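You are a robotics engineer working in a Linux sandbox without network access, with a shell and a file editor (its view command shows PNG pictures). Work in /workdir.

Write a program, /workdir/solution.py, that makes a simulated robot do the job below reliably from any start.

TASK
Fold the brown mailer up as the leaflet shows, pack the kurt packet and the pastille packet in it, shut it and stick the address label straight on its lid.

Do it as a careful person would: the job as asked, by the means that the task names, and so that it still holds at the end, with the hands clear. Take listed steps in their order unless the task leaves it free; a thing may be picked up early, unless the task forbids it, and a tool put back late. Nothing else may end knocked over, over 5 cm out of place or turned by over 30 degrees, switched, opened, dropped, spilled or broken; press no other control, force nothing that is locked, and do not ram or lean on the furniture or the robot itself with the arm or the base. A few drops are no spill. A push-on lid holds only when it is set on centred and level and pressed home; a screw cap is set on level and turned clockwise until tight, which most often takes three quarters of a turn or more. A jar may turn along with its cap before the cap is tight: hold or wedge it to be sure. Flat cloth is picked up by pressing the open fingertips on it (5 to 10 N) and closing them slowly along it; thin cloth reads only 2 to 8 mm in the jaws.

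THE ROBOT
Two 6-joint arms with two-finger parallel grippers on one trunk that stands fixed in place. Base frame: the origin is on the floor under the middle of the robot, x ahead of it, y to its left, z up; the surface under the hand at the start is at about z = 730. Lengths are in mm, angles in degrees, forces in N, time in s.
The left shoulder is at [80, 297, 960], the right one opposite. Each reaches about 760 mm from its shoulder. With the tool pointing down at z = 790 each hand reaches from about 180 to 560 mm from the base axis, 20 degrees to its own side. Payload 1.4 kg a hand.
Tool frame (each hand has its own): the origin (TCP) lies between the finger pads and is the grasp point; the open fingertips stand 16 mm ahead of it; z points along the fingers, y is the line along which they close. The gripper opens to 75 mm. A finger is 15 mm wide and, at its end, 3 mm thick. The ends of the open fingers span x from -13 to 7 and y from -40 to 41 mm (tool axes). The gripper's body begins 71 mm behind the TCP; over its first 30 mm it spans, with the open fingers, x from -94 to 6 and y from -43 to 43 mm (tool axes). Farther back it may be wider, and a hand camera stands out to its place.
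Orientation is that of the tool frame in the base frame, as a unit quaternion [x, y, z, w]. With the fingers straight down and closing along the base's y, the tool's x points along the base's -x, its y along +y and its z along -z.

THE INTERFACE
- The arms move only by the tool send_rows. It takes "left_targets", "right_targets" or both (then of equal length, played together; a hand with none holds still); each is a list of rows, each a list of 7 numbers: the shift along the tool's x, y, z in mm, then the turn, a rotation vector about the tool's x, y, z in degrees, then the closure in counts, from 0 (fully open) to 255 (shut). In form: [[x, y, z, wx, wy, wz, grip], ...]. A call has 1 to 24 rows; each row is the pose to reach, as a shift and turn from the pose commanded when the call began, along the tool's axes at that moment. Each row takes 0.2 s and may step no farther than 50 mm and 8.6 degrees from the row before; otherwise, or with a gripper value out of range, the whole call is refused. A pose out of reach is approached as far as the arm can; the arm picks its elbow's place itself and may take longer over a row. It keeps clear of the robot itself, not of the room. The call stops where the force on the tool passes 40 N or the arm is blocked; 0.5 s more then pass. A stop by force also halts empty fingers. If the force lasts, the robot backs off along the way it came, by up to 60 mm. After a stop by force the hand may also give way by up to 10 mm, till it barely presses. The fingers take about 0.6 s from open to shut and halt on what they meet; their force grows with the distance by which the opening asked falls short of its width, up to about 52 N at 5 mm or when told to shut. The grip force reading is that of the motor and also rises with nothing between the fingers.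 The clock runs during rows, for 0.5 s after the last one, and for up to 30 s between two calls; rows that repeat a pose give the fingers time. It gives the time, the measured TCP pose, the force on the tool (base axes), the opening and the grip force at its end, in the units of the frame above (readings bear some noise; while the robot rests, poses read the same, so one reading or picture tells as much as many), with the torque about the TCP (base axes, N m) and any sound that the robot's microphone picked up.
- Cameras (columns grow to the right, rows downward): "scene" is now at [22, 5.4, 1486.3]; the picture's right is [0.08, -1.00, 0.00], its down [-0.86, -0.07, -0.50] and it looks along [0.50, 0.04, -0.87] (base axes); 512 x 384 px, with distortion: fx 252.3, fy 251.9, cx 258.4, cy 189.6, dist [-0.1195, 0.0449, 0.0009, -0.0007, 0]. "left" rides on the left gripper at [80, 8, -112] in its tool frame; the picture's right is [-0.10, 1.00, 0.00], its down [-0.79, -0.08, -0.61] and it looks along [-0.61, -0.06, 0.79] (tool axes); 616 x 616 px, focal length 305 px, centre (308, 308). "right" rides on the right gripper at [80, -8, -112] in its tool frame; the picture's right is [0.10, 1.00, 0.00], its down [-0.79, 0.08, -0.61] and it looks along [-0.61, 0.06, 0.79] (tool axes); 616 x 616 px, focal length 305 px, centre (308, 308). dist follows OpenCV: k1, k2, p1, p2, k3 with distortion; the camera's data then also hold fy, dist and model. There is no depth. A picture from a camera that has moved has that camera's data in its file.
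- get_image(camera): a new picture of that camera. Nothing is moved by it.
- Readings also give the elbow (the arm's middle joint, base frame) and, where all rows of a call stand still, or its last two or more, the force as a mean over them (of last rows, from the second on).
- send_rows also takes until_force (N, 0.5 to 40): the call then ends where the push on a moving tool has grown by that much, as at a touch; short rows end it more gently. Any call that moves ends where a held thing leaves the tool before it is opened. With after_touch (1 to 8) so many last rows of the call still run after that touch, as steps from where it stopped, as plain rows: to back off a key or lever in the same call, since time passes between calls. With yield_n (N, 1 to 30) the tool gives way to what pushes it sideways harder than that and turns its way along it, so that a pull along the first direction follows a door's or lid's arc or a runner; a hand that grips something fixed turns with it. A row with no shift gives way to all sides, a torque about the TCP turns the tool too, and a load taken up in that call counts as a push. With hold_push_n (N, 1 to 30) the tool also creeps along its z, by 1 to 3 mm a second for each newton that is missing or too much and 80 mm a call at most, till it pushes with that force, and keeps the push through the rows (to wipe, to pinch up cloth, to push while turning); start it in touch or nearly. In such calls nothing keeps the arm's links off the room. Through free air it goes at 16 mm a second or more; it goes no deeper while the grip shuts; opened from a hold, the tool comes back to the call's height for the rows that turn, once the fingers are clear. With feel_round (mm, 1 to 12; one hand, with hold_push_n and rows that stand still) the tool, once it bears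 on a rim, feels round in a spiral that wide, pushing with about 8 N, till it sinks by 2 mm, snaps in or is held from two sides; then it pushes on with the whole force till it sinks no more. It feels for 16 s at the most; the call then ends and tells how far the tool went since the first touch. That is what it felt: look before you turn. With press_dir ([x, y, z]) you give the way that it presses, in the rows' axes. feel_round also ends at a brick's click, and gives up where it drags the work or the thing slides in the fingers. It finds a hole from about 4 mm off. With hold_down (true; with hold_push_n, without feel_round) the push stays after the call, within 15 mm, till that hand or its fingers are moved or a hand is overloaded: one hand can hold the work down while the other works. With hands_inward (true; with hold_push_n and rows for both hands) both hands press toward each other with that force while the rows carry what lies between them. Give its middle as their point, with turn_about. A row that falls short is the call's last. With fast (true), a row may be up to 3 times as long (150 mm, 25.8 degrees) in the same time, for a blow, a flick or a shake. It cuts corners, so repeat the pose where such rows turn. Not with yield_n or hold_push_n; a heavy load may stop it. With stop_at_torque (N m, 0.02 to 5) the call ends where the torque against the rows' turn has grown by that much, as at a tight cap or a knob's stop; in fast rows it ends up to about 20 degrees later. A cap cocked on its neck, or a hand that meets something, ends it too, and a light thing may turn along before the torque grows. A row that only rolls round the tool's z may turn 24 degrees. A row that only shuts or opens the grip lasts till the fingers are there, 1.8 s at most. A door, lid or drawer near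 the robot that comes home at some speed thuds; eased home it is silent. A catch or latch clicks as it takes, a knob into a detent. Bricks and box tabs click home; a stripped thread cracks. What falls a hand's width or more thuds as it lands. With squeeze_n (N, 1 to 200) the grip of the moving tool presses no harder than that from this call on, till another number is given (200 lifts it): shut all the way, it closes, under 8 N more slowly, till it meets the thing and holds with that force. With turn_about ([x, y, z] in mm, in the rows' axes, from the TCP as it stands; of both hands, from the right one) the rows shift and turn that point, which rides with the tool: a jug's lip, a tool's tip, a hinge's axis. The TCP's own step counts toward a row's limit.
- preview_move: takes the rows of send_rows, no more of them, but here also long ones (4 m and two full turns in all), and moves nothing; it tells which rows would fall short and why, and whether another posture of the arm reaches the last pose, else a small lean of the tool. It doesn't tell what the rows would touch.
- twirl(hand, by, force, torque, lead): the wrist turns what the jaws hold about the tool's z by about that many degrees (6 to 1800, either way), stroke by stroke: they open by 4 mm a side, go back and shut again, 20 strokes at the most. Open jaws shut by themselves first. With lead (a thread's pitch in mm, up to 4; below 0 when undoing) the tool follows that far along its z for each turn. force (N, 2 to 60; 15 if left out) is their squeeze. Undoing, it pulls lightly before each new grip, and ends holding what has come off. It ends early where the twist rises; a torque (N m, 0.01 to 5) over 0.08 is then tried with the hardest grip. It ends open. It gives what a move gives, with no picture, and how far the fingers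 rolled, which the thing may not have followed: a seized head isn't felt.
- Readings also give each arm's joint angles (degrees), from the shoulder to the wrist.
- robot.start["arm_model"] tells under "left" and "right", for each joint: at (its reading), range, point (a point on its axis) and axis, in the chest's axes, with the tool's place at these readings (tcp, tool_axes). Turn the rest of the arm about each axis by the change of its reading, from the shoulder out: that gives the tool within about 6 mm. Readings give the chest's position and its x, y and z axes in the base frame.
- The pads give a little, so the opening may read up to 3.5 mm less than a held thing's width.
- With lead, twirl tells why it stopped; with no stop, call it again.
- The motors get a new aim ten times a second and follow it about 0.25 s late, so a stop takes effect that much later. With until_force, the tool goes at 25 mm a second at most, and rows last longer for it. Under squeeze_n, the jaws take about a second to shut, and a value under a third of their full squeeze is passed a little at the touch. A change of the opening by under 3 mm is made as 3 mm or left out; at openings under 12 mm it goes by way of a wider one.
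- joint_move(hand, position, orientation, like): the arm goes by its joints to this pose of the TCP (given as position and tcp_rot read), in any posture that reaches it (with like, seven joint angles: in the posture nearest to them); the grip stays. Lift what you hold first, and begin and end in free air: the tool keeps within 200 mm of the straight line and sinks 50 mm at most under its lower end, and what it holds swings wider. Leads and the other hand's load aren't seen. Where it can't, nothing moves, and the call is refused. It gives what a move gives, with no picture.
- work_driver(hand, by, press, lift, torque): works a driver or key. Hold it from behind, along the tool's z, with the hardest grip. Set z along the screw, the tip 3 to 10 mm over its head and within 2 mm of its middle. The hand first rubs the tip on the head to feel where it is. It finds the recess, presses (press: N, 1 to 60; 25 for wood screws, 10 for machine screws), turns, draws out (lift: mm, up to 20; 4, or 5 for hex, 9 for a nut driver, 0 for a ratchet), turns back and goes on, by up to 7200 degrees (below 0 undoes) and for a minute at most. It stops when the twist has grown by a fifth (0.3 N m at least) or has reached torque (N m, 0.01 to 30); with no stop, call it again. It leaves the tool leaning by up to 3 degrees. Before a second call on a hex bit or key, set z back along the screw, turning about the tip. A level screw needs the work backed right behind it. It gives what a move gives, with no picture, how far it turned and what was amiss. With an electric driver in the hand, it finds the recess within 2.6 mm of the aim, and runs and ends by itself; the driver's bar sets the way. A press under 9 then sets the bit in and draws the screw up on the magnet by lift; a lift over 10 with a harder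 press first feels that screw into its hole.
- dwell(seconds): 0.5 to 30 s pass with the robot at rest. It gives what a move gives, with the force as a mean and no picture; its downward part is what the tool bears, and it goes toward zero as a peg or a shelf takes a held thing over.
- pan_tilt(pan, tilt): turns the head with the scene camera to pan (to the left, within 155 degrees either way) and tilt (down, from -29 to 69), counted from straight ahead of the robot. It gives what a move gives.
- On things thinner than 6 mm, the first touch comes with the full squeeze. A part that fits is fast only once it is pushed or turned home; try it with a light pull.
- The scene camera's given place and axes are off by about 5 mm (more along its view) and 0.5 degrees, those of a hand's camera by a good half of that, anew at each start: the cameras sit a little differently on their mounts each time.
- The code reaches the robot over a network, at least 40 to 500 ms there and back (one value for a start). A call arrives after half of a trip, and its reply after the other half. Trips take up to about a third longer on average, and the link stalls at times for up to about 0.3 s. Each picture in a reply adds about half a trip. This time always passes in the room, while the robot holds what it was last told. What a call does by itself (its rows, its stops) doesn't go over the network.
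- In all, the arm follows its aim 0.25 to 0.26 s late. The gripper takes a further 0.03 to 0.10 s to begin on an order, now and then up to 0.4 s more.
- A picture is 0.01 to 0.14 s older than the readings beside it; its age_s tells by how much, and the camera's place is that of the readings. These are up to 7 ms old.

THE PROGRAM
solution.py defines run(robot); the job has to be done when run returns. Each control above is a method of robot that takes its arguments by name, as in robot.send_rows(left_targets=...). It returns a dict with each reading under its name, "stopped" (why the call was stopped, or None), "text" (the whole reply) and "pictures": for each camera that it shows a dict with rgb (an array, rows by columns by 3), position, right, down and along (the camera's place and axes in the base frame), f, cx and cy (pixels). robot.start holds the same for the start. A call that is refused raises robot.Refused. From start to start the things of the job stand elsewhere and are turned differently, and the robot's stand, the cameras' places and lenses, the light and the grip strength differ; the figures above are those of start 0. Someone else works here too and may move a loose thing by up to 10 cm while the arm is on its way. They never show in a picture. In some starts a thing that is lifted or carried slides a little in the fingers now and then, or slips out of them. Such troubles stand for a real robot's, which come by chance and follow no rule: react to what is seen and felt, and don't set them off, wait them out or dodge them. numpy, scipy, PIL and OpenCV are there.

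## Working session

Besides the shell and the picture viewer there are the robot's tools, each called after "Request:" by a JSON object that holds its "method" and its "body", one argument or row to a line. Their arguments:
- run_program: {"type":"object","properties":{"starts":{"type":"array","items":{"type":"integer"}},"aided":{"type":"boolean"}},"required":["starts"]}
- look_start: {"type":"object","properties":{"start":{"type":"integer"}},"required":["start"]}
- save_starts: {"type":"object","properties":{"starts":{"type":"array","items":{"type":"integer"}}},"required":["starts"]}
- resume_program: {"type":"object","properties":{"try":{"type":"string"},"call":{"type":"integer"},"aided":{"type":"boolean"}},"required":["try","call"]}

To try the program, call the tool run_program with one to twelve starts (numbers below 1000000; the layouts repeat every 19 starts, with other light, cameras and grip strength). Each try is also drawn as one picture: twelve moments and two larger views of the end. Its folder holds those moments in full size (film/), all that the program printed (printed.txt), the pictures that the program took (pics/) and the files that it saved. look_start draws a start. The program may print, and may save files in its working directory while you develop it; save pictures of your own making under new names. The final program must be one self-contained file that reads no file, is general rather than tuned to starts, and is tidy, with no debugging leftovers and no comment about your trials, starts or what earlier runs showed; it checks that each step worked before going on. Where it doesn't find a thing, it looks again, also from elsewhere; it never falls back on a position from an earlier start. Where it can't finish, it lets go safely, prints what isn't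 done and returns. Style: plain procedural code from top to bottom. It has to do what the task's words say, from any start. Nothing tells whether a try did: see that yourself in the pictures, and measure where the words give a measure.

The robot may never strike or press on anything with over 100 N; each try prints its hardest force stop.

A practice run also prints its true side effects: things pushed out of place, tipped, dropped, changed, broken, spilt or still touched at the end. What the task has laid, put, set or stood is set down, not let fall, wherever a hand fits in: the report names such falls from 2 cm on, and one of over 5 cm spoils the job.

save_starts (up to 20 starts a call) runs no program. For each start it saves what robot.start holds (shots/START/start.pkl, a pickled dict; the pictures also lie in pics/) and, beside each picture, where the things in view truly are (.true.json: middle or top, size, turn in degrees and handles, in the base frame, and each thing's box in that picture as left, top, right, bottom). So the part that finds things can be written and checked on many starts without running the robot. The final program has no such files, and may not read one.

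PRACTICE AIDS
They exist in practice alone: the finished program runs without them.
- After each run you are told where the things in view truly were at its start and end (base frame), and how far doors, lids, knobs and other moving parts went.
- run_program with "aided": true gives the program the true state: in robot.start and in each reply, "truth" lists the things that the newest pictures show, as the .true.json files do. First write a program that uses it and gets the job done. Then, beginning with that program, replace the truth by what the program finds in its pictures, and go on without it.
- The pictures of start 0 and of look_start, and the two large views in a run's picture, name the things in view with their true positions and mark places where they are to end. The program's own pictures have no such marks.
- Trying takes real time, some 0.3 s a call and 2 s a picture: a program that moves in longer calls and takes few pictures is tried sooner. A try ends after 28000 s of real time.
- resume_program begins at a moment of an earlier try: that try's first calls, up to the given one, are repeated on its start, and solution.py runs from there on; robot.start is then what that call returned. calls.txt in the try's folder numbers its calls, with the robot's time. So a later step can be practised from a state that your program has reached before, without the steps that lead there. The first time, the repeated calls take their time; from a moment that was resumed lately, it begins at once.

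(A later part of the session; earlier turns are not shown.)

```bash
cd /workdir && cat src/g_fold.py
```

```text
# ---------------------------------------------------------------- creasing

def pin(p, R, load=10):
    """Holds the mailer down with shut fingertips."""
    p = touching(p, R)
    return [way(p + z * UP, R) for z in (10, 4, 0)] + [way(p, R, -press * UP) for press in (2, (2 * load + 6) / 5, (4 * load + 2) / 5, load, load)]


def unpin(h, rise=15):
    at_rest = stay(h, force=(0, 0, 0))
    return [stay(h, force=S.arm[h].force / 2), at_rest, way(at_rest.p + 12 * UP, at_rest.R), way(at_rest.p + rise * UP, at_rest.R, step=45)]


def outward(name):
    return along(*PANELS[name].out)


def finger(R, out, opening):
    """The inner corner of the end of the finger on that side."""
    return vec(4.5, np.sign(R[:, 1] @ out) * opening / 2, 16)


def swung(name, edge, angle, reach=1.0, under=0.0):
    """A point of a panel, a share of the way from its crease to the given edge, with the panel at this angle."""
    panel, edge = PANELS[name], vec(*edge, CARD / 2)
    p = edge - panel.out * ((edge - panel.crease) @ panel.out) * (1 - reach) - under * UP
    return on_panel(name, p, **{name: angle})


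def pry_tuck(x, press):
    """Raises the tuck's edge by friction, far enough for it to stay off the table; False if the finger lost the edge."""
    out, held, holding = outward('tuck'), at(0, 20, CARD), slanted(outward('front'), 35, 12)
    R, start = slanted(out, 12), at(x, 308, 0.5)
    fly({'left': route('left', start + 7 * out + 22 * UP, R, opening=45, point=finger(R, out, 45), over=TABLE + 100),
         'right': route('right', held + 24 * UP, holding, opening=0, over=TABLE + 100)})
    against = pin(held, holding, 12)
    move({'left': [way(start + 7 * out + z * UP, R) for z in (10, 4, 0)] + [way(start + 7 * out, R, -3 * UP, hold=2)], 'right': against})
    floor = np.clip(where('left')[2] - start[2], -5, 5) * UP
    acting = [way(start + floor + gap * out, R, -press * UP - push * out)
              for gap, push in ((4, 2), (2, 3.5), (0, 4.5), (0, 5.5), (0, 6.3), (0, 7), (0, 7.5), (0, 8), (0, 8), (0, 8))]

    def edge(lid):
        return on_panel('tuck', (x, 308, 1), back=min(lid, 9), lid=lid, tuck=min(lid / 4, 4)) + floor

    for a in (0, 0, 0.15, 0.3, 0.6, 1, 1.4, 2, 2.7, 3.5, 4.5, 5.5, 6.5, 7.7, 9, 11, 13, 15, 17, 19, 21, 23, 24, 24):
        radial = unit(edge(a) - on_panel('lid', (x, 127, 1), back=min(a, 9)))
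        acting.append(way(edge(a), R, -8 * radial + min(1.3, a / 6) * np.cross(along(1, 0, 0), radial)))
    move({'left': acting, 'right': [way(against[-1].p, holding, -12 * UP + max(0, -w.force @ out - 2.5) * out) for w in acting]})
    overrun = (edge(24) - where('left')) @ radial;say('  overrun',overrun.round())
    move({'left': [way(edge(18), R, -4 * radial), way(edge(12), R, -1 * radial), way(edge(7) + 8 * out, R), way(edge(6) + 30 * out, R)],
          'right': [way(against[-1].p, holding, -12 * UP + push * out) for push in (1, 0)]})
    return overrun < 20


def break_back():
    """Gets a finger under the raised tuck and lifts it till the back wall's crease gives."""
    out = outward('tuck')
    R = slanted(out, 45, 10)
    edge = on_panel('tuck', (0, 308, 0), back=1, lid=6, tuck=1) if S.box['lid'] < 3 else on_panel('tuck', (0, 308, 0))
    below = edge - min(20, 0.5 * (edge[2] - TABLE)) * UP
    ways = [way(below + 27 * out + 28 * UP, R, opening=75, point=finger(R, out, 75), swing=8), way(below + 17 * out + 7 * UP, R),
            way(below + 10 * out, R, hold=1), way(below - 5 * out, R, step=8), way(below - 25 * out + 8 * UP, R, 0.5 * UP, step=10)]
    for a in (9, 14, 20, 27, 34, 41, 48, 48, 48, 36, 24, 14):
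        ways.append(way(on_panel('tuck', (0, 280, 0), back=max(a, S.box['back']), lid=8, tuck=0), R, 1.2 * UP))
    move({'left': ways + [way(ways[-1].p + 50 * out, R), way(ways[-1].p + 50 * out + 30 * UP, R, opening=0, point=TIP)]})


def tuck_height():
    return on_panel('tuck', (0, 308, 0))[2] - TABLE


def lift_lid_end(least):
    """Creases the blank's back so far that the tuck stands this high off the table."""
    out = outward('tuck')
    for x, press in ((0, 1.8), (-25, 2.6), (25, 1.3), (0, 2.2), (-25, 3.2), (25, 1.8), (0, 2.6), (0, 1.5)):
        try:
            if tuck_height() > 13:
                R, held, holding = slanted(out, 45, 10), at(0, 20, CARD), slanted(-out, 35, 12)
                fly({'left': route('left', at(0, 365, 90), R, opening=75, over=TABLE + 130),
                     'right': route('right', held + 24 * UP, holding, opening=0, over=TABLE + 100)})
                move({'right': pin(held, holding, 12)})
                break_back()
            elif pry_tuck(x, press):
                break_back()
            move({'right': unpin('right', 60)})
        except Stopped:
            recover()
        look({'back': 12, 'lid': 6}, {'back': 1, 'lid': 3}, x=10, y=10)
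        if tuck_height() > least:
            return
        if not is_at(S.first_place, 2) and tuck_height() < 35:
            drag_blank(S.first_place)
    raise GiveUp('the lid could not be lifted off the table')


def beside(h, name, edge, backward):
    """The route that lays an open finger next to a flat panel's edge."""
    out = outward(name)
    R, p = slanted(out, 45, backward), swung(name, edge, 0) + 14 * out + (5.5 + backward / 6) * UP
    return route(h, p + 20 * UP, R, opening=75, point=finger(R, out, 75), over=TABLE + 100) + [way(p + 6 * UP, R), way(p, R)]


def slip_under(h, name, far=34):
    now, out = stay(h), outward(name)
    move({h: [way(now.p - 18 * out + UP, now.R, step=9), way(now.p - far * out + 5 * UP, now.R, step=9, hold=1)]})


def felt_angle(h, name):
    """The angle round a panel's crease at which the fingertip stands."""
    panel = PANELS[name]
    p = apply(inverse(frames(S.box)[panel.parent]), where(h)) - panel.crease
    return np.degrees(np.arctan2(p[2], p @ panel.out))


def raise_front():
    """Tips the blank by pressing its lid down, gets a finger under the front wall and bends it over."""
    out, edge, holding = outward('front'), (30, -126.3), slanted(outward('back'), 35, 12)
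    fly({'left': route('left', on_panel('lid', (0, 215, 30)), holding, opening=0, over=TABLE + 130), 'right': beside('right', 'front', edge, 10)})
    move({'left': [way(at(0, 215, 25), holding, step=15)] + pin(at(0, 215, CARD), holding, 4)})
    slip_under('right', 'front')
    move({'left': unpin('left', 25) + [way(at(0, 205, 90), holding, step=20), way(at(30, 8, 60), holding, step=45), way(at(30, 8, 25), holding)]
          + pin(at(30, 8, CARD), holding, 14)})
    R = stay('right').R

    def at_angle(a, push):
        return way(swung('front', edge, a, 0.82, 1.5), R, frames({**S.box, 'front': a})['front'][:3, 2] * push)

    ways = [way(stay('right').p, R, 1.75 * (UP - out), opening=w, point=finger(R, out, w)) for w in (59, 42, 26)]
    ways += [at_angle(a, push) for a, push in ((22, 4.2), (30, 5.6), (40, 7), (50, 7))]
    for push in (7, 9, 11):
        move({'right': ways + [at_angle(55, push)] * 2})
        ways = [];say('  felt',felt_angle('right', 'front').round())
        if felt_angle('right', 'front') > 58:
            break
    ways = [at_angle(a, np.interp(a, (90, 135), (4.5, 7))) for a in (70, 81, 92, 103, 114, 125, 136, 136, 136)]
    ways += [at_angle(a, push) for a, push in ((120, 2.8), (104, 0.7), (88, 0), (72, 0), (58, 0))]
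    move({'right': ways + [way(ways[-1].p + 30 * (out + UP), R), way(ways[-1].p + 30 * out + 70 * UP, R)]})
    move({'left': unpin('left', 90)})


def stand_lid_up():
    """Pinches the tuck and swings lid and back wall up together, keeping them taut."""
    out, start = outward('back'), dict(S.box)
    held, holding = at(0, 10, CARD), slanted(-out, 22, 12)

    def on_tuck(back, y=274.0, push=0.0, pull=0.0, **more):
        left = np.interp(back, (start['back'], 60), (1, 0))
        bends = {'back': back, 'lid': start['lid'] * left - 4 * (1 - left), 'tuck': start['tuck'] * left}
        T = frames({**S.box, **bends})['tuck']
        R = slanted(out, min(66, 90 - sum(bends.values())), np.interp(S.box['y'], (-10, 90), (20, 42)))
        return way(apply(T, (-5, y, CARD / 2)), R, push * T[:3, 2] + pull * T[:3, 1], swing=8.3, step=45, **more)

    first = on_tuck(start['back'], 335)
    fly({'left': route('left', first.p, first.R, opening=60, over=TABLE + 150),
         'right': route('right', held + 24 * UP, holding, opening=0, over=TABLE + 100)})
    ways = [on_tuck(start['back'], 305), on_tuck(start['back'], hold=1), on_tuck(start['back'], opening=0, hold=3)]
    move({'left': ways, 'right': pin(held, holding, 14)})
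    check_grip('left', CARD)
    ways = [on_tuck(a, push=1.8, pull=np.interp(a, (45, 70), (3.5, 0))) for a in np.r_[start['back'] + 2, np.arange(start['back'] + 6, 98, 7), 98]]
    ways += [on_tuck(a) for a in (90, 78, 66, 56)]
    move({'left': ways + [on_tuck(52, opening=60, hold=2), on_tuck(52, 310), on_tuck(52, 345)]})
    move({'right': unpin('right', 60)})


def raise_back():
    """Bends the back wall far over with shut fingertips, so that it stays well up."""
    out, start = outward('back'), S.box['back']
    backward = np.interp(S.box['y'], (-10, 90), (20, 36))
    R, held, holding = slanted(out, 63, backward), at(0, -18, CARD), slanted(-out, 18, 12)

    def behind(back, push=0.0):
        T = frames({**S.box, 'back': back})['back']
        return way(apply(T, (0, 114, -4)), slanted(out, np.interp(back, (55, 90), (63, 52)), backward), push * T[:3, 2], step=45)

    fly({'left': [way(at(0, 320, 170), stay('left').R, opening=0, step=45), way(at(0, 300, 70), R, step=45, swing=14), way(at(0, 220, 30), R, step=45)],
         'right': route('right', held + 24 * UP, holding, opening=0)})
    ways = [way(at(0, y, z), R) for y, z in ((200, 24), (180, 20), (165, 18), (150, 16), (140, 16), (130, 16), (121, 17), (113, 18))]
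    ways += [behind(a, np.interp(a, (start, 110, 126), (1, 4.2, 7.5))) for a in np.r_[np.linspace(start + 4, 126, 9), 126, 126]]
    ways += [behind(a, push) for a, push in ((112, 3), (95, 1), (75, 0), (55, 0))]
    against = pin(held, holding, 14)
    against += [way(against[-1].p, holding, against[-1].force + max(0, -w.force @ out - 3) * out) for w in ways[8:]]
    move({'left': ways + [way(at(0, 170, 60), R), way(at(0, 290, 150), R, step=45)], 'right': against})
    move({'right': unpin('right', 90)})


def ready(h):
    """The route to a place beside the mailer from which the hand's camera sees it."""
    return route(h, at(200 * ACROSS[h], -30, 150), slanted(outward(h + ' outer'), 20, 5), over=TABLE + 130)


def front_grip(h, place=None, angle=85, x=35):
    """Where a hand pinches the upright front wall with the mailer at this place."""
    box = {**S.box, **dict(zip(PLACE, place_of(S.box) if place is None else place)), 'front': angle}
    return apply(frames(box)['front'], (x * ACROSS[h], -104, CARD / 2)), rz(box['yaw']) @ rx(85 - angle) @ rz(90 - 90 * SIDE[h]) @ ry(-23) @ DOWN


def take_front(h, others, **grip):
    """Pinches the front wall and draws it upright; a second try reaches for a wall that leans farther out."""
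    p, R = front_grip(h, **grip)
    for out, dip in ((12, 2), (22, 15)):
        start = p + out * outward('front') - dip * UP
        fly({h: route(h, start + (45 + dip) * UP, R, opening=70, over=TABLE + 135), **others})
        move({h: [way(start + 15 * UP, R), way(start, R, hold=1), way(p, R, opening=0, hold=3)]})
        if holds(h, CARD):
            return
        move({h: [way(p, R, opening=30, hold=1), way(p + 50 * UP, R)]})
        others = {}
    raise Stopped('the front wall was missed')


def leave_front(h, p, spring=6, opening=50):
    R, aside = stay(h).R, p + spring * outward('front')
    return [way(p, R), way(aside, R, opening=opening, hold=2), way(aside - 60 * R[:, 2] + 12 * own_side(h), R)]


def slide_to(h, goal):
    """Takes the mailer by its front wall and slides it to another place."""
    take_front(h, {OTHER[h]: ready(OTHER[h])} if abs(wrap(goal[2] - S.box['yaw'])) < 30 else {}, angle=90, x=55)
    path = best_path(outline(S.box), place_of(S.box), goal, held=True)
    length = max(abs(path[-1, 2] - path[0, 2]) / 6, np.linalg.norm(path[-1, :2] - path[0, :2]) / 20)
    places = [[np.interp(t, np.linspace(0, 1, len(path)), c) for c in path.T] for t in eased(length, 1)]
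    move({h: [way(*front_grip(h, place, 90, 55), step=45, swing=8.3) for place in places + places[-1:]]})
    S.box.update(zip(PLACE, goal))
    move({h: leave_front(h, stay(h).p, 9)})
    fly({h: ready(h) for h in SIDE})


def bring_to(h, goal):
    """Slides the mailer to this place till a look shows it there."""
    for _ in range(4):
        before = dict(zip(PLACE, place_of(S.box)))
        try:
            slide_to(h, goal)
        except Stopped:
            recover()
        look({**dict(zip(PLACE, goal)), 'front': 69}, before, x=12, y=12, yaw=6)
        if is_at(goal, 1.3):
            return
    raise GiveUp('the mailer would not slide into place')


def carry_round():
    """Turns the mailer so that its sides point to the two arms."""
    R = front_grip('left')[1]
    fly({'right': rest('right'), 'left': [way(at(0, 290, 150), stay('left').R), way(at(-20, 280, 255), R, step=45, swing=14),
                                          way(at(-35, 170, 255), R, step=60), way(at(-35, -40, 130), R, step=70)]})
    bring_to('left', S.place_for['ears'])


def pushing(p, R, way_on):
    """Where the shut fingertips are when their end touches p on its way in this direction."""
    return p + 5.5 * R[:, 0] - way_on * (abs(way_on @ R) @ (8, 3, 0))


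def ear_ways(h, wall):
    """Ways for shut fingertips that get behind an ear and bend it far in; its wall gives as it is pushed."""
    name, out, back = '%s %s ear' % (h, wall), outward(h + ' outer'), wall == 'back'
    ways = []
    for a, push in ((-40, 0), (-24, 0), (-8, 0.3), (8, 1.2), *((a, 2.1) for a in range(22, 62, 13)), *((a, 1.7) for a in range(75, 168, 14)),
                    (168, 2.5), (168, 2.5), (146, 0.5), (121, 0), (96, 0), (71, 0)):
        R = slanted(out, np.interp(a, (20, 90), (45, 30)), np.interp(a, (-40, 20, 110), (5, 5, 15) if back else (7, 14, 8)))
        T = frames({**S.box, name: a, wall: S.box[wall] + 8 * push * cos(a)})[name]
        p = apply(T, (ACROSS[h] * np.interp(a, (40, 100), (133, 140)), 93 if back else -89, 0))
        ways.append(way(np.maximum(pushing(p, R, T[:3, 2]), touching(vec(p[0], p[1], TABLE + 7), R) * UP - (999, 999, 0)), R, push * T[:3, 2] * (1, 1, back)))
    return ways


def across(h, x, z, y=-10):
    """A point so far out toward this hand's side, and so high."""
    return at(ACROSS[h] * x, y, z)


def fold_ears(h):
    """Bends in those ears of a side that still stand out while the other hand holds the base down."""
    other, out = OTHER[h], outward(h + ' outer')
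    held, holding = across(h, 15, CARD), slanted(-out, 25, 12)
    for k, wall in enumerate(wall for wall in ('front', 'back') if S.box['%s %s ear' % (h, wall)] < 74):
        ways = ear_ways(h, wall)
        first, R, aside = ways[0].p, ways[0].R, 45 * out + 12 * outward(wall)
        routes = {h: route(h, first + aside + 25 * UP, R, opening=0, over=TABLE + 120)}
        fly(routes if k else {**routes, other: route(other, held + 24 * UP, holding, opening=0, over=TABLE + 120)})
        ways = ([way(first + aside + 4 * UP, R, hold=1), way(first + aside - 25 * out + 2 * UP, R)] + ways
                + [way(ways[-1].p + 60 * UP + 15 * out, ways[-1].R)])
        S.ears=getattr(S,'ears',0)+(h=='right' and wall=='front');S.trace=2*(S.ears==2 and wall=='front' and h=='right')
        move({h: ways} if k else {h: ways, other: pin(held, holding, 14)});S.trace=0
    move({other: unpin(other, 100)})
    fly({side: ready(side) for side in SIDE})


def raise_side(h):
    """Lifts the mailer by its front wall to get a finger under a side flap, sets it down and bends the flap upright."""
    other, outer, edge, out = OTHER[h], h + ' outer', (ACROSS[h] * 229.3, -10), outward(h + ' outer')
    take_front(other, {h: beside(h, outer, edge, 28)})
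    p, R = front_grip(other)
    move({other: way(p + 42 * UP + 8 * outward('back'), R, step=15)})
    slip_under(h, outer, 28)
    under = stay(h)
    ways = [way(under.p, under.R, opening=w, point=finger(under.R, out, w)) for w in (68, 61, 54, 47, 40, 40, 40, 40)]
    for a, push in ((14, 1), (22, 1.7), *((a, 2) for a in range(32, 93, 10)), (98, 2), (98, 2), (85, 1), (70, 0.3), (55, 0), (40, 0), (28, 0)):
        ways.append(way(swung(outer, edge, a, 0.83, 1.5), under.R, push * (cos(a) * UP - sin(a) * out)))
    move({h: ways + [way(ways[-1].p + 50 * out + 15 * UP, under.R), way(ways[-1].p + 60 * out + 80 * UP, under.R)],
          other: [way(p + z * UP, R) for z in (24, 12, 6, 3, 0)] + [way(p, R, -press * UP) for press in (2, 5, 8)]})
    move({other: [way(p, R, -3 * UP)] + leave_front(other, p)})


def hold_ends(h):
    """Pinches a back ear and bears down on it till the back wall is upright; the fingers then lie on the front ear and keep that wall up too."""
    other, name, start, out = OTHER[h], h + ' back ear', S.box['back'], outward(h + ' outer')
    backward = np.interp(reach_to(h, across(h, 95, 0, 60)), (455, 505), (6, 22))

    def on_ear(back, press=0.0, skew=0.0, above=0.0, **more):
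        share = np.interp(back, (start, 90), (0, 1))
        skew *= min(1, 2 * share)
        p = on_panel(name, (ACROSS[h] * 146, 100.5, CARD / 2), **{'back': back, name: 88 + skew})
        R = rz(-0.4 * ACROSS[h] * skew) @ slanted(out, -2, backward + (58 - backward) * share)
        to_crease = unit(np.cross(out, np.cross(at(0, 64, 0) - p, out)))
        return way(p + above * UP, R, press * (0.8 * (1 - share) * (to_crease + UP) - UP), **more)

    first = on_ear(start, above=50)
    take_front(other, {h: route(h, first.p, first.R, opening=36, over=TABLE + 120)}, angle=90, x=63)
    move({h: [on_ear(start, above=15), on_ear(start, hold=1), on_ear(start, opening=0, hold=4)], other: stay(other, force=-3 * UP)}, squeeze_n=10)
    check_grip(h, CARD)
    ways, angles = [on_ear(start, 4)], np.linspace(start, 92, 8)
    for skew in (5, 9, -4):
        move({h: ways + [on_ear(a, 8, skew) for a in angles] + [on_ear(92, 10, skew, hold=2)]}, snaps=1);say('  ends',skew,where(h)[2]-stay(h).p[2]);fine(other,'ends')
        if where(h)[2] > stay(h).p[2] + 0.5:
            break
        ways, angles = [on_ear(a, press, skew) for a, press in ((88, 5), (78, 2), (68, 2), (64, 3))], (64, 64, 72, 79, 86, 92)
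    move({h: stay(h, hold=1), other: stay(other)}, squeeze_n=200)
    move({other: leave_front(other, stay(other).p, 0, 30)})
    S.box.update({'front': 88, 'back': 88, name: 90})


def roll_over(h, ease):
    """Pushes a side flap upright and over the ears with one finger, backs its wall with the other and pinches it shut."""
    other, outer, top, inner, out = OTHER[h], h + ' outer', h + ' top', h + ' inner', outward(h + ' outer')

    def straddle(wall, bend, inward, down, clear=0.0):
        first, y = min(0.75 * bend, 90), np.interp(bend, (110, 160), (16, 36))
        T = frames({**S.box, outer: wall, top: first, inner: bend - first})
        outside = apply(T[outer], (ACROSS[h] * 147, y, -np.interp(bend, (60, 100), (9, 0))))
        inside = apply(T[inner], (ACROSS[h] * np.interp(bend, (50, 110), (197, 210)), y, -clear))
        span = inside - outside
        outward_lean = np.clip(np.degrees(np.arctan2(span[2], -span @ out)), 0, np.interp(wall, (30, 58), (40, 56)))
        R = slanted(out, outward_lean, np.interp(bend, (100, 160), (30, 48)))
        closing = R[:, 1] * np.sign(-R[:, 1] @ out)
        opening = span @ closing if bend > 40 else np.interp(wall, (50, 88), (30, 56))
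        return way(inside - closing * opening / 2, R, -inward * out - down * UP, opening=min(75, opening), point=TIP, swing=8.3)

    bent = S.box[top] + S.box[inner]
    if bent < 60:
        steps = [(30, 0, 0, 0, 8), (44, 0, 0.1, -0.1), (58, 0, 0.6, -0.4), (72, 2, 1.2, -0.4), (84, 4, 1.8, -0.2), (91, 8, 3, 0.3),
                 (92, 20, 4.4, 1.6), (92, 32, 5, 3), (92, 44, 4.6, 4.1), (92, 56, 3.7, 4.6), (92, 68, 2.8, 4.4), *[(91, 80, 2, 4.2)] * 4, (91, 92, 1.7, 4)]
    else:
        steps = [(wall, min(bent, 104), push, 0, 14) for wall, push in ((35, 0), (50, 0.5), (62, 1.5), (74, 2.3), (84, 2.8), (91, 3), (91, 3))]
    steps += [(90, 104, 1.4, 4.5), (90, 116, 1.2, 5.8), (90, 126, 1, 7), (90, 134, 1, 7.5), (90, 142, 1, 7.5), (90, 150, 1, 7), (90, 162, 1.2, 5), (90, 174, 1.5, 3)]
    ways = [straddle(*step) for step in steps]
    fly({h: route(h, ways[0].p + 45 * out + 25 * UP, ways[0].R, opening=ways[0].opening, over=TABLE + 150)})
    ways += [way(ways[-1].p, ways[-1].R, -3 * UP, opening=0, hold=2)]
    held = stay(other)
    easing = np.interp(np.arange(-len(ways), 0), (-15, -12, -5, -2), (0, 1, 1, 0.3)) * ease
    others = [way(held.p + 6 * e * UP, held.R, held.force * (1 - e) - 0.8 * (w.force @ out) * out) for e, w in zip(easing, ways)]
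    move({h: ways, other: others}, snaps=3);fine(h,'roll')
    check_grip(h, 9)
    S.box.update({outer: 90, top: 85, inner: 93})


def drop_tabs(h):
    """Keeps a light pinch on the rolled wall and presses on its ridge with the palm till the tabs click."""
    def pressing(press, backward=51, above=0.0, **more):
        return way(across(h, 95, 67 + above, -35), slanted(outward(h + ' outer'), -1, backward), -press * UP, point=PALM, **more)

    hardest = 19
    for squeeze in (4, 7, 3, 5):
        move({h: stay(h, hold=1)}, squeeze_n=squeeze);fine(h,'eased')
        borne = go({h: [pressing(press) for press in (4, 9, 13, 16, hardest)] + [pressing(hardest, backward) for backward in (53, 55, 55)]}, snaps=2);fine(h,'pressed%d'%hardest);say(S.clicks,S.last[h+'_ft_force'])
        if S.clicks >= 2:
            go({h: [pressing(14, 55), pressing(hardest - 4, 55, opening=24, hold=2)]}, snaps=1);fine(h,'seated')
            break
        hardest += np.clip(33 - np.linalg.norm(S.last[h + '_ft_force']), 0, 4) if borne else -3
        move({h: [pressing(10, 55), pressing(3, 53), pressing(3)]}, snaps=1)
        move({h: pressing(3, hold=2)}, squeeze_n=200);fine(h,'again')
    move({h: [pressing(8, 55), pressing(3, 55, opening=24, hold=1), pressing(0, 55, 10), pressing(0, 55, 75)]}, snaps=1, squeeze_n=200);fine(h,'let go')


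def seat_tabs(h):
    """Presses shut fingertips on the middle of a rolled wall's ridge."""
    R = upright(h, 16, -3)
    p = pushing(across(h, 91, 66, 0), R, -UP)
    fly({h: route(h, p + 45 * UP, R, opening=0, over=TABLE + 130)})
    go({h: [way(p + z * UP, R) for z in (25, 12, 4, 0)] + [way(p, R, -press * UP) for press in (3, 8, 13, 18, 22, 25, 25)]});fine(h,'seat');say(S.clicks,S.last[h+'_ft_force'])
    move({h: unpin(h, 70)}, snaps=1)
    fly({h: ready(h)});fine(h,'seat left')


def take_side(h):
    """Pinches a rolled side wall."""
    R, p = slanted(outward(h + ' outer'), 0, 22), across(h, 95, 40)
    fly({h: route(h, p - 65 * R[:, 2], R, opening=40)})
    move({h: [way(p, R, step=20, hold=1), way(p, R, opening=0, hold=3)]})
    check_grip(h, 9)


def slide_by_side(goal, press):
    """Slides the mailer, pinched by its left wall, to this place and bears down on it there."""
    start, R, ways = place_of(S.box), stay('left').R, []
    for t in eased(max(np.linalg.norm((goal - start)[:2]) / 20, abs(goal[2] - start[2]) / 5), 1):
        S.box.update(zip(PLACE, start + t * (goal - start)))
        ways.append(way(across('left', 95, 40), rz(t * (goal[2] - start[2])) @ R))
    move({'left': ways + [way(ways[-1].p, ways[-1].R, -share * press * UP) for share in (0, 0.4, 1)]})


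def slide_between(goal):
    """Clamps the mailer's side walls between the shut fingertips and slides it to this place."""
    def clamp(h, push=0.0, clear=0.0):
        out = outward(h + ' outer')
        R = slanted(out, 35, 22)
        return way(pushing(across(h, 100 + clear, 30 + clear / 2, -25), R, -out), R, -push * out, point=TIP)

    start = place_of(S.box)
    fly({h: route(h, clamp(h, clear=40).p, clamp(h).R, opening=0, over=TABLE + 130) for h in SIDE})
    ways = {h: [clamp(h, clear=clear) for clear in (25, 12, 4, 0)] + [clamp(h, push) for push in (2.5, 5)] for h in SIDE}
    for t in eased(max(np.linalg.norm((goal - start)[:2]) / 15, abs(goal[2] - start[2]) / 4), 1):
        S.box.update(zip(PLACE, start + t * (goal - start)))
        for h in SIDE:
            ways[h].append(clamp(h, 5))
    move({h: ways[h] + [clamp(h, push) for push in (5, 2, 0)] + [clamp(h, clear=clear) for clear in (12, 40)] for h in SIDE})
    fly({h: ready(h) for h in SIDE})


def square_up(goal):
    """Slides the walled mailer back to this place if it has strayed."""
    for _ in range(3):
        if is_at(goal, 1.2):
            return
        before = dict(zip(PLACE, place_of(S.box)));say('  square up',before,goal)
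        try:
            slide_between(goal)
        except Stopped:
            recover()
        look(dict(zip(PLACE, goal)), before, x=10, y=10, yaw=5)
    if not is_at(goal, 2.5):
        raise GiveUp('the mailer would not slide into place')


def lock_side(h):
    S.clicks = 0
    roll_over(h, h == 'left')
    drop_tabs(h)


def lock_left_side():
    hold_ends('right');S.only='^[FB]|^[oit]L';brief('held')
    lock_side('left')
    held = stay('right')
    move({'right': [way(held.p, held.R, opening=30, hold=2)] + [way(held.p - 50 * held.R[:, 2] + z * UP, held.R) for z in (25, 90)]})
    fly({h: ready(h) for h in SIDE})
    S.box.update(front=87, back=89)


def lock_right_side():
    """Takes the mailer by its rolled side to where the other side has room, and from there to its place for packing."""
    take_side('left')
    slide_by_side(S.place_for['right'], 10)
    look(x=8, y=8, yaw=4, holding=True)
    lock_side('right')
    fly({'right': route('right', vec(410, -170, TABLE + 160), slanted(own_side('right'), 20, 5), over=TABLE + 130)})
    slide_by_side(PACKING_PLACE, 0)
    held = stay('left')
    move({'left': [way(held.p, held.R, opening=36, hold=2), way(held.p - 75 * held.R[:, 2], held.R)]})
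    fly({h: ready(h) for h in SIDE})
```

```bash
cd /workdir && grep -v "beyond reach" runs/075_start295/log.txt | sed -n '/CHECKPOINT sideL/,$p' | cut -c1-210 | head -50; echo; grep -v "beyond reach" runs/075_start283/log.txt | sed -n '/CHECKPOINT shift/,$p' | cut -c1-210 | head -50
```

```text
CHECKPOINT sideL 459.2
    {feR85, F68, iL1, oR35, beR84, feL86, oL40, B38}
  ends 5 4.962369725587678
     ends l t473.3 o39.5 t1.0 i0.0 F91.6 B38.5 tab x200.3 z87.2 tip [-64 -60  42] tilt -23 w2.9 g12 boxtilt 0 z 0.0 -763 -11.0
    held t476.5 l aim[-98 -60  97] off[-1  5  1] w30 box [1 6 1] -1 F92 oL40
     roll l t487.8 o90.0 t70.8 i109.4 F87.6 B88.0 tab x91.8 z3.5 tip [-100   -9    4] tilt 1 w8.4 g50 boxtilt 0 z 0.0 -763 0.0
     eased l t489.4 o90.1 t70.7 i109.4 F87.6 B88.0 tab x91.7 z3.5 tip [-99  -9   3] tilt 1 w9.1 g5 boxtilt 0 z 0.0 -763 0.0
  TEXT 491.2 ['stopped in row 7 (left hand): the force on the tool passed its limit at 40 N (the readings are from after the stop); the commanded pose is now the measured one']
     pressed19 l t491.2 o90.0 t69.7 i110.3 F87.3 B88.0 tab x91.6 z3.6 tip [-97 -69  68] tilt 1 w9.2 g6 boxtilt 0 z 0.0 -763 0.0
0 [-4.9, 3.0, 8.3]
     again l t494.0 o90.0 t70.0 i110.1 F88.0 B88.0 tab x91.7 z3.6 tip [-96 -69  69] tilt 3 w8.8 g50 boxtilt 2 z 0.0 -763 2.0
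     eased l t495.0 o90.0 t70.1 i110.0 F88.0 B88.0 tab x91.7 z3.6 tip [-96 -69  70] tilt 3 w9.4 g8 boxtilt 2 z 0.0 -763 2.0
     pressed16 l t497.2 o90.2 t68.3 i111.6 F87.7 B88.0 tab x91.6 z3.8 tip [-94 -74  64] tilt 3 w9.4 g8 boxtilt 5 z -1.0 -763 5.0
0 [-5.4, -1.1, 29.9]
     again l t499.9 o90.1 t69.9 i110.2 F88.2 B88.0 tab x91.7 z3.6 tip [-96 -69  69] tilt 3 w9.0 g50 boxtilt 2 z 0.0 -763 3.0
     eased l t500.9 o90.0 t70.0 i110.0 F88.3 B88.0 tab x91.6 z3.6 tip [-96 -69  69] tilt 3 w9.8 g6 boxtilt 2 z 0.0 -763 3.0
     pressed18 l t503.1 o89.9 t70.9 i109.1 F85.0 B88.0 tab x91.6 z3.5 tip [-94 -74  63] tilt 3 w9.9 g3 boxtilt 4 z -1.0 -763 4.0
0 [-2.6, -1.2, 27.0]
     again l t505.9 o90.2 t70.5 i109.6 F85.3 B88.0 tab x91.7 z3.5 tip [-94 -69  68] tilt 4 w9.1 g50 boxtilt 1 z 0.0 -763 1.0
     eased l t506.9 o90.0 t70.4 i109.7 F85.3 B88.0 tab x91.7 z3.5 tip [-94 -68  68] tilt 4 w9.8 g8 boxtilt 1 z 0.0 -763 1.0
     pressed22 l t509.1 o90.0 t68.2 i111.8 F84.0 B88.0 tab x91.7 z3.8 tip [-93 -74  61] tilt 3 w9.8 g4 boxtilt 3 z -1.0 -763 3.0
0 [-0.1, -2.3, 30.0]
     again l t512.1 o90.4 t68.8 i111.2 F84.2 B88.0 tab x91.7 z3.7 tip [-94 -68  68] tilt 3 w9.2 g50 boxtilt 0 z 0.0 -763 0.0
     let go l t514.3 o52.0 t42.8 i65.2 F88.0 B88.0 tab x76.9 z79.8 tip [-86 -56 142] tilt 5 w24.2 g0 boxtilt 1 z -763 -763 -6.0
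  LOOK 16 t520 share 0.96 x 459(459) y 66(65) yaw -99(-100) left outer 50(49) left top 38(42) left inner 66(62) front 69(69) back 50(50)
  FAILED lock
  ends 5 0.17315995043804833
     ends l t534.9 o44.1 t42.3 i62.7 F92.1 B49.8 tab x89.6 z84.8 tip [-64 -62  38] tilt -23 w3.4 g13 boxtilt 0 z 0.0 -763 -9.0
  ends 9 -0.12448928859828357
     ends l t539.4 o44.1 t42.3 i62.7 F92.1 B49.8 tab x89.6 z84.8 tip [-64 -62  38] tilt -23 w3.4 g14 boxtilt 0 z 0.0 -763 -9.0
  ends -4 0.03178687736851771
     ends l t543.8 o44.1 t42.3 i62.7 F92.2 B49.8 tab x89.6 z84.8 tip [-65 -61  38] tilt -24 w3.4 g13 boxtilt 0 z 0.0 -763 -9.0
    held t547.1 l aim[-98 -61  97] off[ 1  4 -5] w30 box [2 1 2] -1 F92 iL60 oL40 tL40
     roll l t556.6 o89.9 t71.0 i109.1 F84.8 B88.0 tab x91.7 z3.5 tip [-100   -8    3] tilt 1 w8.4 g50 boxtilt 0 z 0.0 -763 0.0
     eased l t557.6 o89.9 t72.0 i108.1 F85.0 B88.0 tab x91.7 z3.4 tip [-100   -8    4] tilt 1 w9.2 g6 boxtilt 0 z 0.0 -763 0.0
  TEXT 559.2 ['stopped in row 6 (left hand): the force on the tool passed its limit at 43 N (the readings are from after the stop); the commanded pose is now the measured one']
     pressed19 l t559.2 o89.8 t76.9 i103.3 F85.2 B88.0 tab x91.6 z2.8 tip [-97 -66  69] tilt 0 w9.5 g7 boxtilt 0 z 0.0 -763 0.0
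0 [-3.3, 1.0, 8.5]
     again l t562.1 o90.3 t74.7 i105.5 F84.5 B88.0 tab x91.7 z3.0 tip [-94 -67  69] tilt 4 w9.1 g50 boxtilt 1 z 0.0 -763 0.0
     eased l t563.1 o90.1 t74.8 i105.5 F84.5 B88.0 tab x91.8 z3.0 tip [-94 -67  69] tilt 4 w9.8 g8 boxtilt 1 z 0.0 -763 0.0
     pressed16 l t565.3 o90.4 t74.6 i105.5 F88.0 B88.0 tab x91.6 z3.0 tip [-92 -69  65] tilt 4 w10.1 g10 boxtilt 2 z -763 -763 2.0
0 [-4.7, 1.9, 30.5]
     again l t568.5 o90.4 t76.2 i104.1 F88.0 B88.0 tab x91.7 z2.8 tip [-94 -66  70] tilt 4 w9.2 g49 boxtilt 0 z -763 -763 0.0
     eased l t569.5 o90.4 t76.2 i104.0 F88.0 B88.0 tab x91.6 z2.8 tip [-93 -66  69] tilt 4 w10.5 g6 boxtilt 0 z -763 -763 0.0
     pressed18 l t572.2 o90.4 t77.7 i102.5 F88.0 B88.0 tab x91.6 z2.6 tip [-91 -68  65] tilt 5 w11.1 g7 boxtilt 1 z -763 -763 1.0
0 [-2.5, 1.9, 27.9]
     again l t576.1 o90.4 t77.9 i102.5 F88.0 B88.0 tab x91.8 z2.6 tip [-94 -65  69] tilt 3 w9.4 g50 boxtilt 0 z -763 -763 0.0
     eased l t577.1 o90.4 t77.9 i102.4 F88.0 B88.0 tab x91.7 z2.6 tip [-94 -64  69] tilt 4 w10.5 g7 boxtilt 0 z -763 -763 0.0
     pressed22 l t579.3 o90.4 t78.5 i101.7 F88.0 B88.0 tab x91.6 z2.5 tip [-91 -69  63] tilt 4 w10.8 g8 boxtilt 1 z -763 -763 1.0
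0 [0.2, 1.1, 28.7]

CHECKPOINT shift 322.9
    {feL-1, feR86, oR38, beR84}
  LOOK 12 t350 share 0.94 x 439(439) y -31(-34) yaw -89(-90) left front ear 86(86) left back ear 87(86) front 52(52) back 34(34)
  LOOK 13 t374 share 0.85 x 438(438) y -32(-35) yaw -90(-91) left outer 39(38) front 68(68) back 45(43)
CHECKPOINT sideL 373.6
    {feR86, F68, oR37, beR84, feL86, oL38, B43}
  ends 5 4.447016950407715
     ends l t390.7 o37.6 t0.5 i0.0 F92.1 B45.3 tab x203.4 z83.3 tip [-67 -64  40] tilt -23 w3.2 g15 boxtilt 0 z 0.0 -763 -12.0
    held t394.3 l aim[-98 -59  97] off[2 4 2] w30 box [5 4 1] -1 F92 oL38
     roll l t406.1 o90.1 t62.1 i117.5 F88.0 B88.0 tab x91.6 z4.5 tip [-101    8   11] tilt 1 w8.4 g59 boxtilt 1 z -763 -763 1.0
     eased l t407.3 o90.3 t60.3 i119.1 F89.8 B88.0 tab x91.4 z4.6 tip [-101    8   11] tilt 0 w8.8 g7 boxtilt 1 z 0.0 -763 1.0
     pressed19 l t409.7 o90.4 t60.6 i119.0 F90.0 B88.0 tab x91.6 z4.6 tip [-99 -52  69] tilt 0 w9.6 g7 boxtilt 0 z 0.0 -763 0.0
0 [-7.4, 1.6, 32.5]
     again l t412.9 o90.4 t60.2 i119.4 F88.0 B88.0 tab x91.7 z4.6 tip [-97 -50  76] tilt 2 w8.4 g59 boxtilt 0 z -763 -763 0.0
     eased l t414.4 o90.4 t60.0 i119.5 F88.0 B88.0 tab x91.6 z4.7 tip [-97 -49  76] tilt 2 w8.8 g9 boxtilt 0 z -763 -763 0.0
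     pressed19 l t416.8 o90.4 t60.1 i119.5 F88.0 B82.4 tab x91.7 z4.6 tip [-96 -53  70] tilt 2 w9.2 g11 boxtilt 1 z -763 1.0 1.0
0 [0.1, -3.6, 29.4]
     again l t420.0 o90.4 t60.1 i119.5 F88.0 B82.4 tab x91.7 z4.6 tip [-97 -49  76] tilt 3 w8.4 g59 boxtilt 0 z -763 0.0 0.0
     eased l t421.3 o90.4 t60.0 i119.5 F88.0 B82.4 tab x91.6 z4.7 tip [-96 -49  76] tilt 3 w9.2 g7 boxtilt 0 z -763 0.0 0.0
     pressed22 l t423.7 o90.4 t60.1 i119.2 F88.0 B82.4 tab x91.3 z4.6 tip [-96 -51  68] tilt 2 w9.6 g4 boxtilt 0 z -763 0.0 0.0
0 [-0.5, -3.7, 28.5]
     again l t427.0 o90.4 t60.2 i119.4 F88.0 B82.4 tab x91.7 z4.6 tip [-96 -45  76] tilt 2 w8.4 g59 boxtilt 0 z -763 0.0 0.0
     eased l t428.2 o90.4 t60.1 i119.4 F88.0 B82.4 tab x91.6 z4.6 tip [-97 -45  76] tilt 2 w9.2 g10 boxtilt 0 z -763 0.0 0.0
     pressed26 l t430.8 o90.3 t60.7 i118.9 F88.0 B82.5 tab x91.6 z4.6 tip [-95 -48  68] tilt 2 w9.2 g6 boxtilt 0 z -763 1.0 0.0
0 [4.6, -6.9, 29.6]
     again l t434.3 o90.4 t60.7 i119.0 F88.0 B82.4 tab x91.7 z4.6 tip [-96 -43  77] tilt 3 w8.4 g59 boxtilt 0 z -763 0.0 0.0
     let go l t436.7 o51.8 t33.8 i71.7 F88.0 B88.0 tab x79.3 z82.4 tip [-94 -40 148] tilt 2 w24.4 g0 boxtilt 0 z -763 -763 -7.0
  LOOK 14 t443 share 0.77 x 437(436) y -44(-49) yaw -91(-90) left outer 52(51) left top 37(33) left inner 71(70) front 68(68) back 49(49)
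  FAILED lock
  ends 5 3.93740543525098
     ends l t460.7 o44.5 t33.1 i70.7 F92.1 B49.4 tab x90.8 z85.8 tip [-68 -65  41] tilt -23 w3.2 g12 boxtilt 0 z 0.0 -763 -9.0
    held t464.4 l aim[-98 -59  97] off[2 2 1] w30 box [8 3 1] -1 F92 iL67 oL42 tL30
     roll l t475.2 o89.5 t20.7 i110.3 F88.0 B75.3 tab x48.2 z30.0 tip [-90  21  43] tilt -2 w32.4 g53 boxtilt 0 z -763 -1.0 0.0
  FAILED the left hand missed its grip
  LOOK 15 t480 share 0.77 x 418(413) y -39(-42) yaw -91(-91) left outer 50(52) left top 38(29) left inner 64(70) front 68(68) back 49(49)
  FAILED lock
  ends 5 3.481990293385479
     ends l t497.2 o45.8 t30.1 i70.9 F92.1 B77.6 tab x90.9 z88.1 tip [-67 -64  42] tilt -24 w3.2 g9 boxtilt 0 z 0.0 -1.0 -9.0
    held t500.9 l aim[-98 -59  97] off[1 2 1] w30 box [9 5 1] -1 B78 F92 iL65 oL41 tL29
     roll l t511.2 o90.4 t31.3 i64.9 F69.9 B88.0 tab x31.2 z63.2 tip [-122   10   35] tilt 9 w0.0 g44 boxtilt 0 z -2.0 -763 0.0
  FAILED the left hand missed its grip
  LOOK 16 t515 share 0.17 x 424(416) y -63(-99) yaw -103(-96) left outer 91(52) left top 83(30) left inner 93(62) front 84(68) back 71(47)
  LOOK 17 t524 share 0.01 x 422(416) y -63(-99) yaw -96(-96) left outer 72(72) left top 84(84) left inner 91(91) front 87(87) back 71(71)
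  search [477.  -86.3 136.8] 0.1618705035971223
  search [473.8 -80.9 135.7] 0.1760299625468165
GAVE UP the mailer is not where or as it should be 524.0 None
```

```bash
cd /workdir && for r in 072 073 074 075; do for d in runs/${r}_start*; do [ -d $d ] || continue; echo "$(basename $d | sed 's/_start/ /') $(grep -E "^ +roll [lr]|let go [lr]" $d/log.txt | sed -E 's/^ +//; s/ t[0-9.]+ o[0-9.]+ t([0-9.]+) i[0-9.]+ F([0-9.]+) B([0-9.]+).*tip \[ *([-0-9]+) +([-0-9]+) +([-0-9]+)\].*/ \1 F\2 (\4,\5,\6)/' | sed -E 's/let go ([lr]) ([0-9.]+).*/go \2/' | head -6| tr '\n' ';')"; done; done | cut -c1-200
```

```text
072 247 
073 247 
074 251 roll l 70.5 F88.0 (-96,4,12);go 91.6;roll r 70.3 F87.0 (97,7,9);go 92.6;
074 253 roll l 69.9 F88.0 (-91,-8,11);go 93.1;roll r 71.9 F87.4 (102,-8,10);go 91.4;
074 254 roll l 68.8 F88.0 (-95,-1,10);go 77.4;roll r 80.3 F89.9 (100,9,12);go 90.6;
074 255 roll l 65.0 F91.2 (-95,1,12);go 82.4;roll r 70.9 F90.8 (100,3,10);go 91.0;
074 256 roll l 80.8 F88.0 (-97,2,10);go 93.8;roll r 73.6 F87.0 (96,-1,11);go 92.1;
074 258 roll l 69.9 F88.0 (-92,1,9);go 79.3;roll r 75.4 F88.8 (104,-1,10);go 84.1;
074 259 roll l 75.1 F88.0 (-101,-3,7);go 79.1;roll r 68.4 F86.5 (92,13,19);go 90.8;
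074 262 
074 264 
074 267 roll l 56.3 F89.5 (-102,8,23);go 32.8;roll l 17.3 F88.0 (-92,23,49);roll l 32.2 F68.3 (-145,12,19);
074 271 roll l 71.5 F85.7 (-98,-11,8);go 84.2;roll r 68.1 F86.6 (95,-3,12);go 91.5;
074 276 roll l 68.5 F90.6 (-101,-3,8);go 87.6;
075 279 roll l 80.1 F88.0 (-98,10,10);go 92.4;roll r 73.2 F87.0 (96,15,9);go 92.6;
075 280 roll l 71.0 F88.0 (-98,2,9);go 89.8;roll r 72.3 F87.0 (96,7,9);go 91.8;
075 281 roll l 75.3 F88.0 (-93,6,9);go 92.9;roll r 70.8 F87.0 (101,10,11);go 92.3;
075 282 roll l 78.9 F88.0 (-95,2,11);go 91.7;roll r 75.5 F87.0 (99,2,8);go 90.7;
075 283 roll l 62.1 F88.0 (-101,8,11);go 33.8;roll l 20.7 F88.0 (-90,21,43);roll l 31.3 F69.9 (-122,10,35);
075 284 roll l 70.9 F88.0 (-99,-4,8);go 90.6;roll r 71.2 F87.5 (96,3,9);go 90.0;
075 285 roll l 70.3 F88.0 (-97,-1,10);go 92.0;roll r 70.6 F89.9 (97,5,11);go 91.4;
075 286 roll l 71.5 F88.0 (-98,6,9);go 92.6;roll r 72.1 F87.9 (95,16,13);go 91.3;
075 287 roll l 74.3 F88.0 (-99,2,7);go 93.3;roll r 70.3 F90.4 (97,7,11);go 92.4;
075 288 roll l 76.3 F88.0 (-99,6,9);go 92.7;roll r 70.1 F87.0 (96,8,10);go 89.8;
075 290 roll l 69.7 F91.2 (-101,-5,6);go 81.4;roll r 74.8 F90.9 (94,8,10);go 91.6;
075 295 roll l 70.8 F87.6 (-100,-9,4);go 42.8;roll l 71.0 F84.8 (-100,-8,3);go 77.9;roll r t627.4 o-7.8 t155.7 i-2.9 F87.0 B89.0 tab x102.8 z33.0 tip [109  12  30] tilt 3 w17.8 g45 boxtilt 2 z -763 -7
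```

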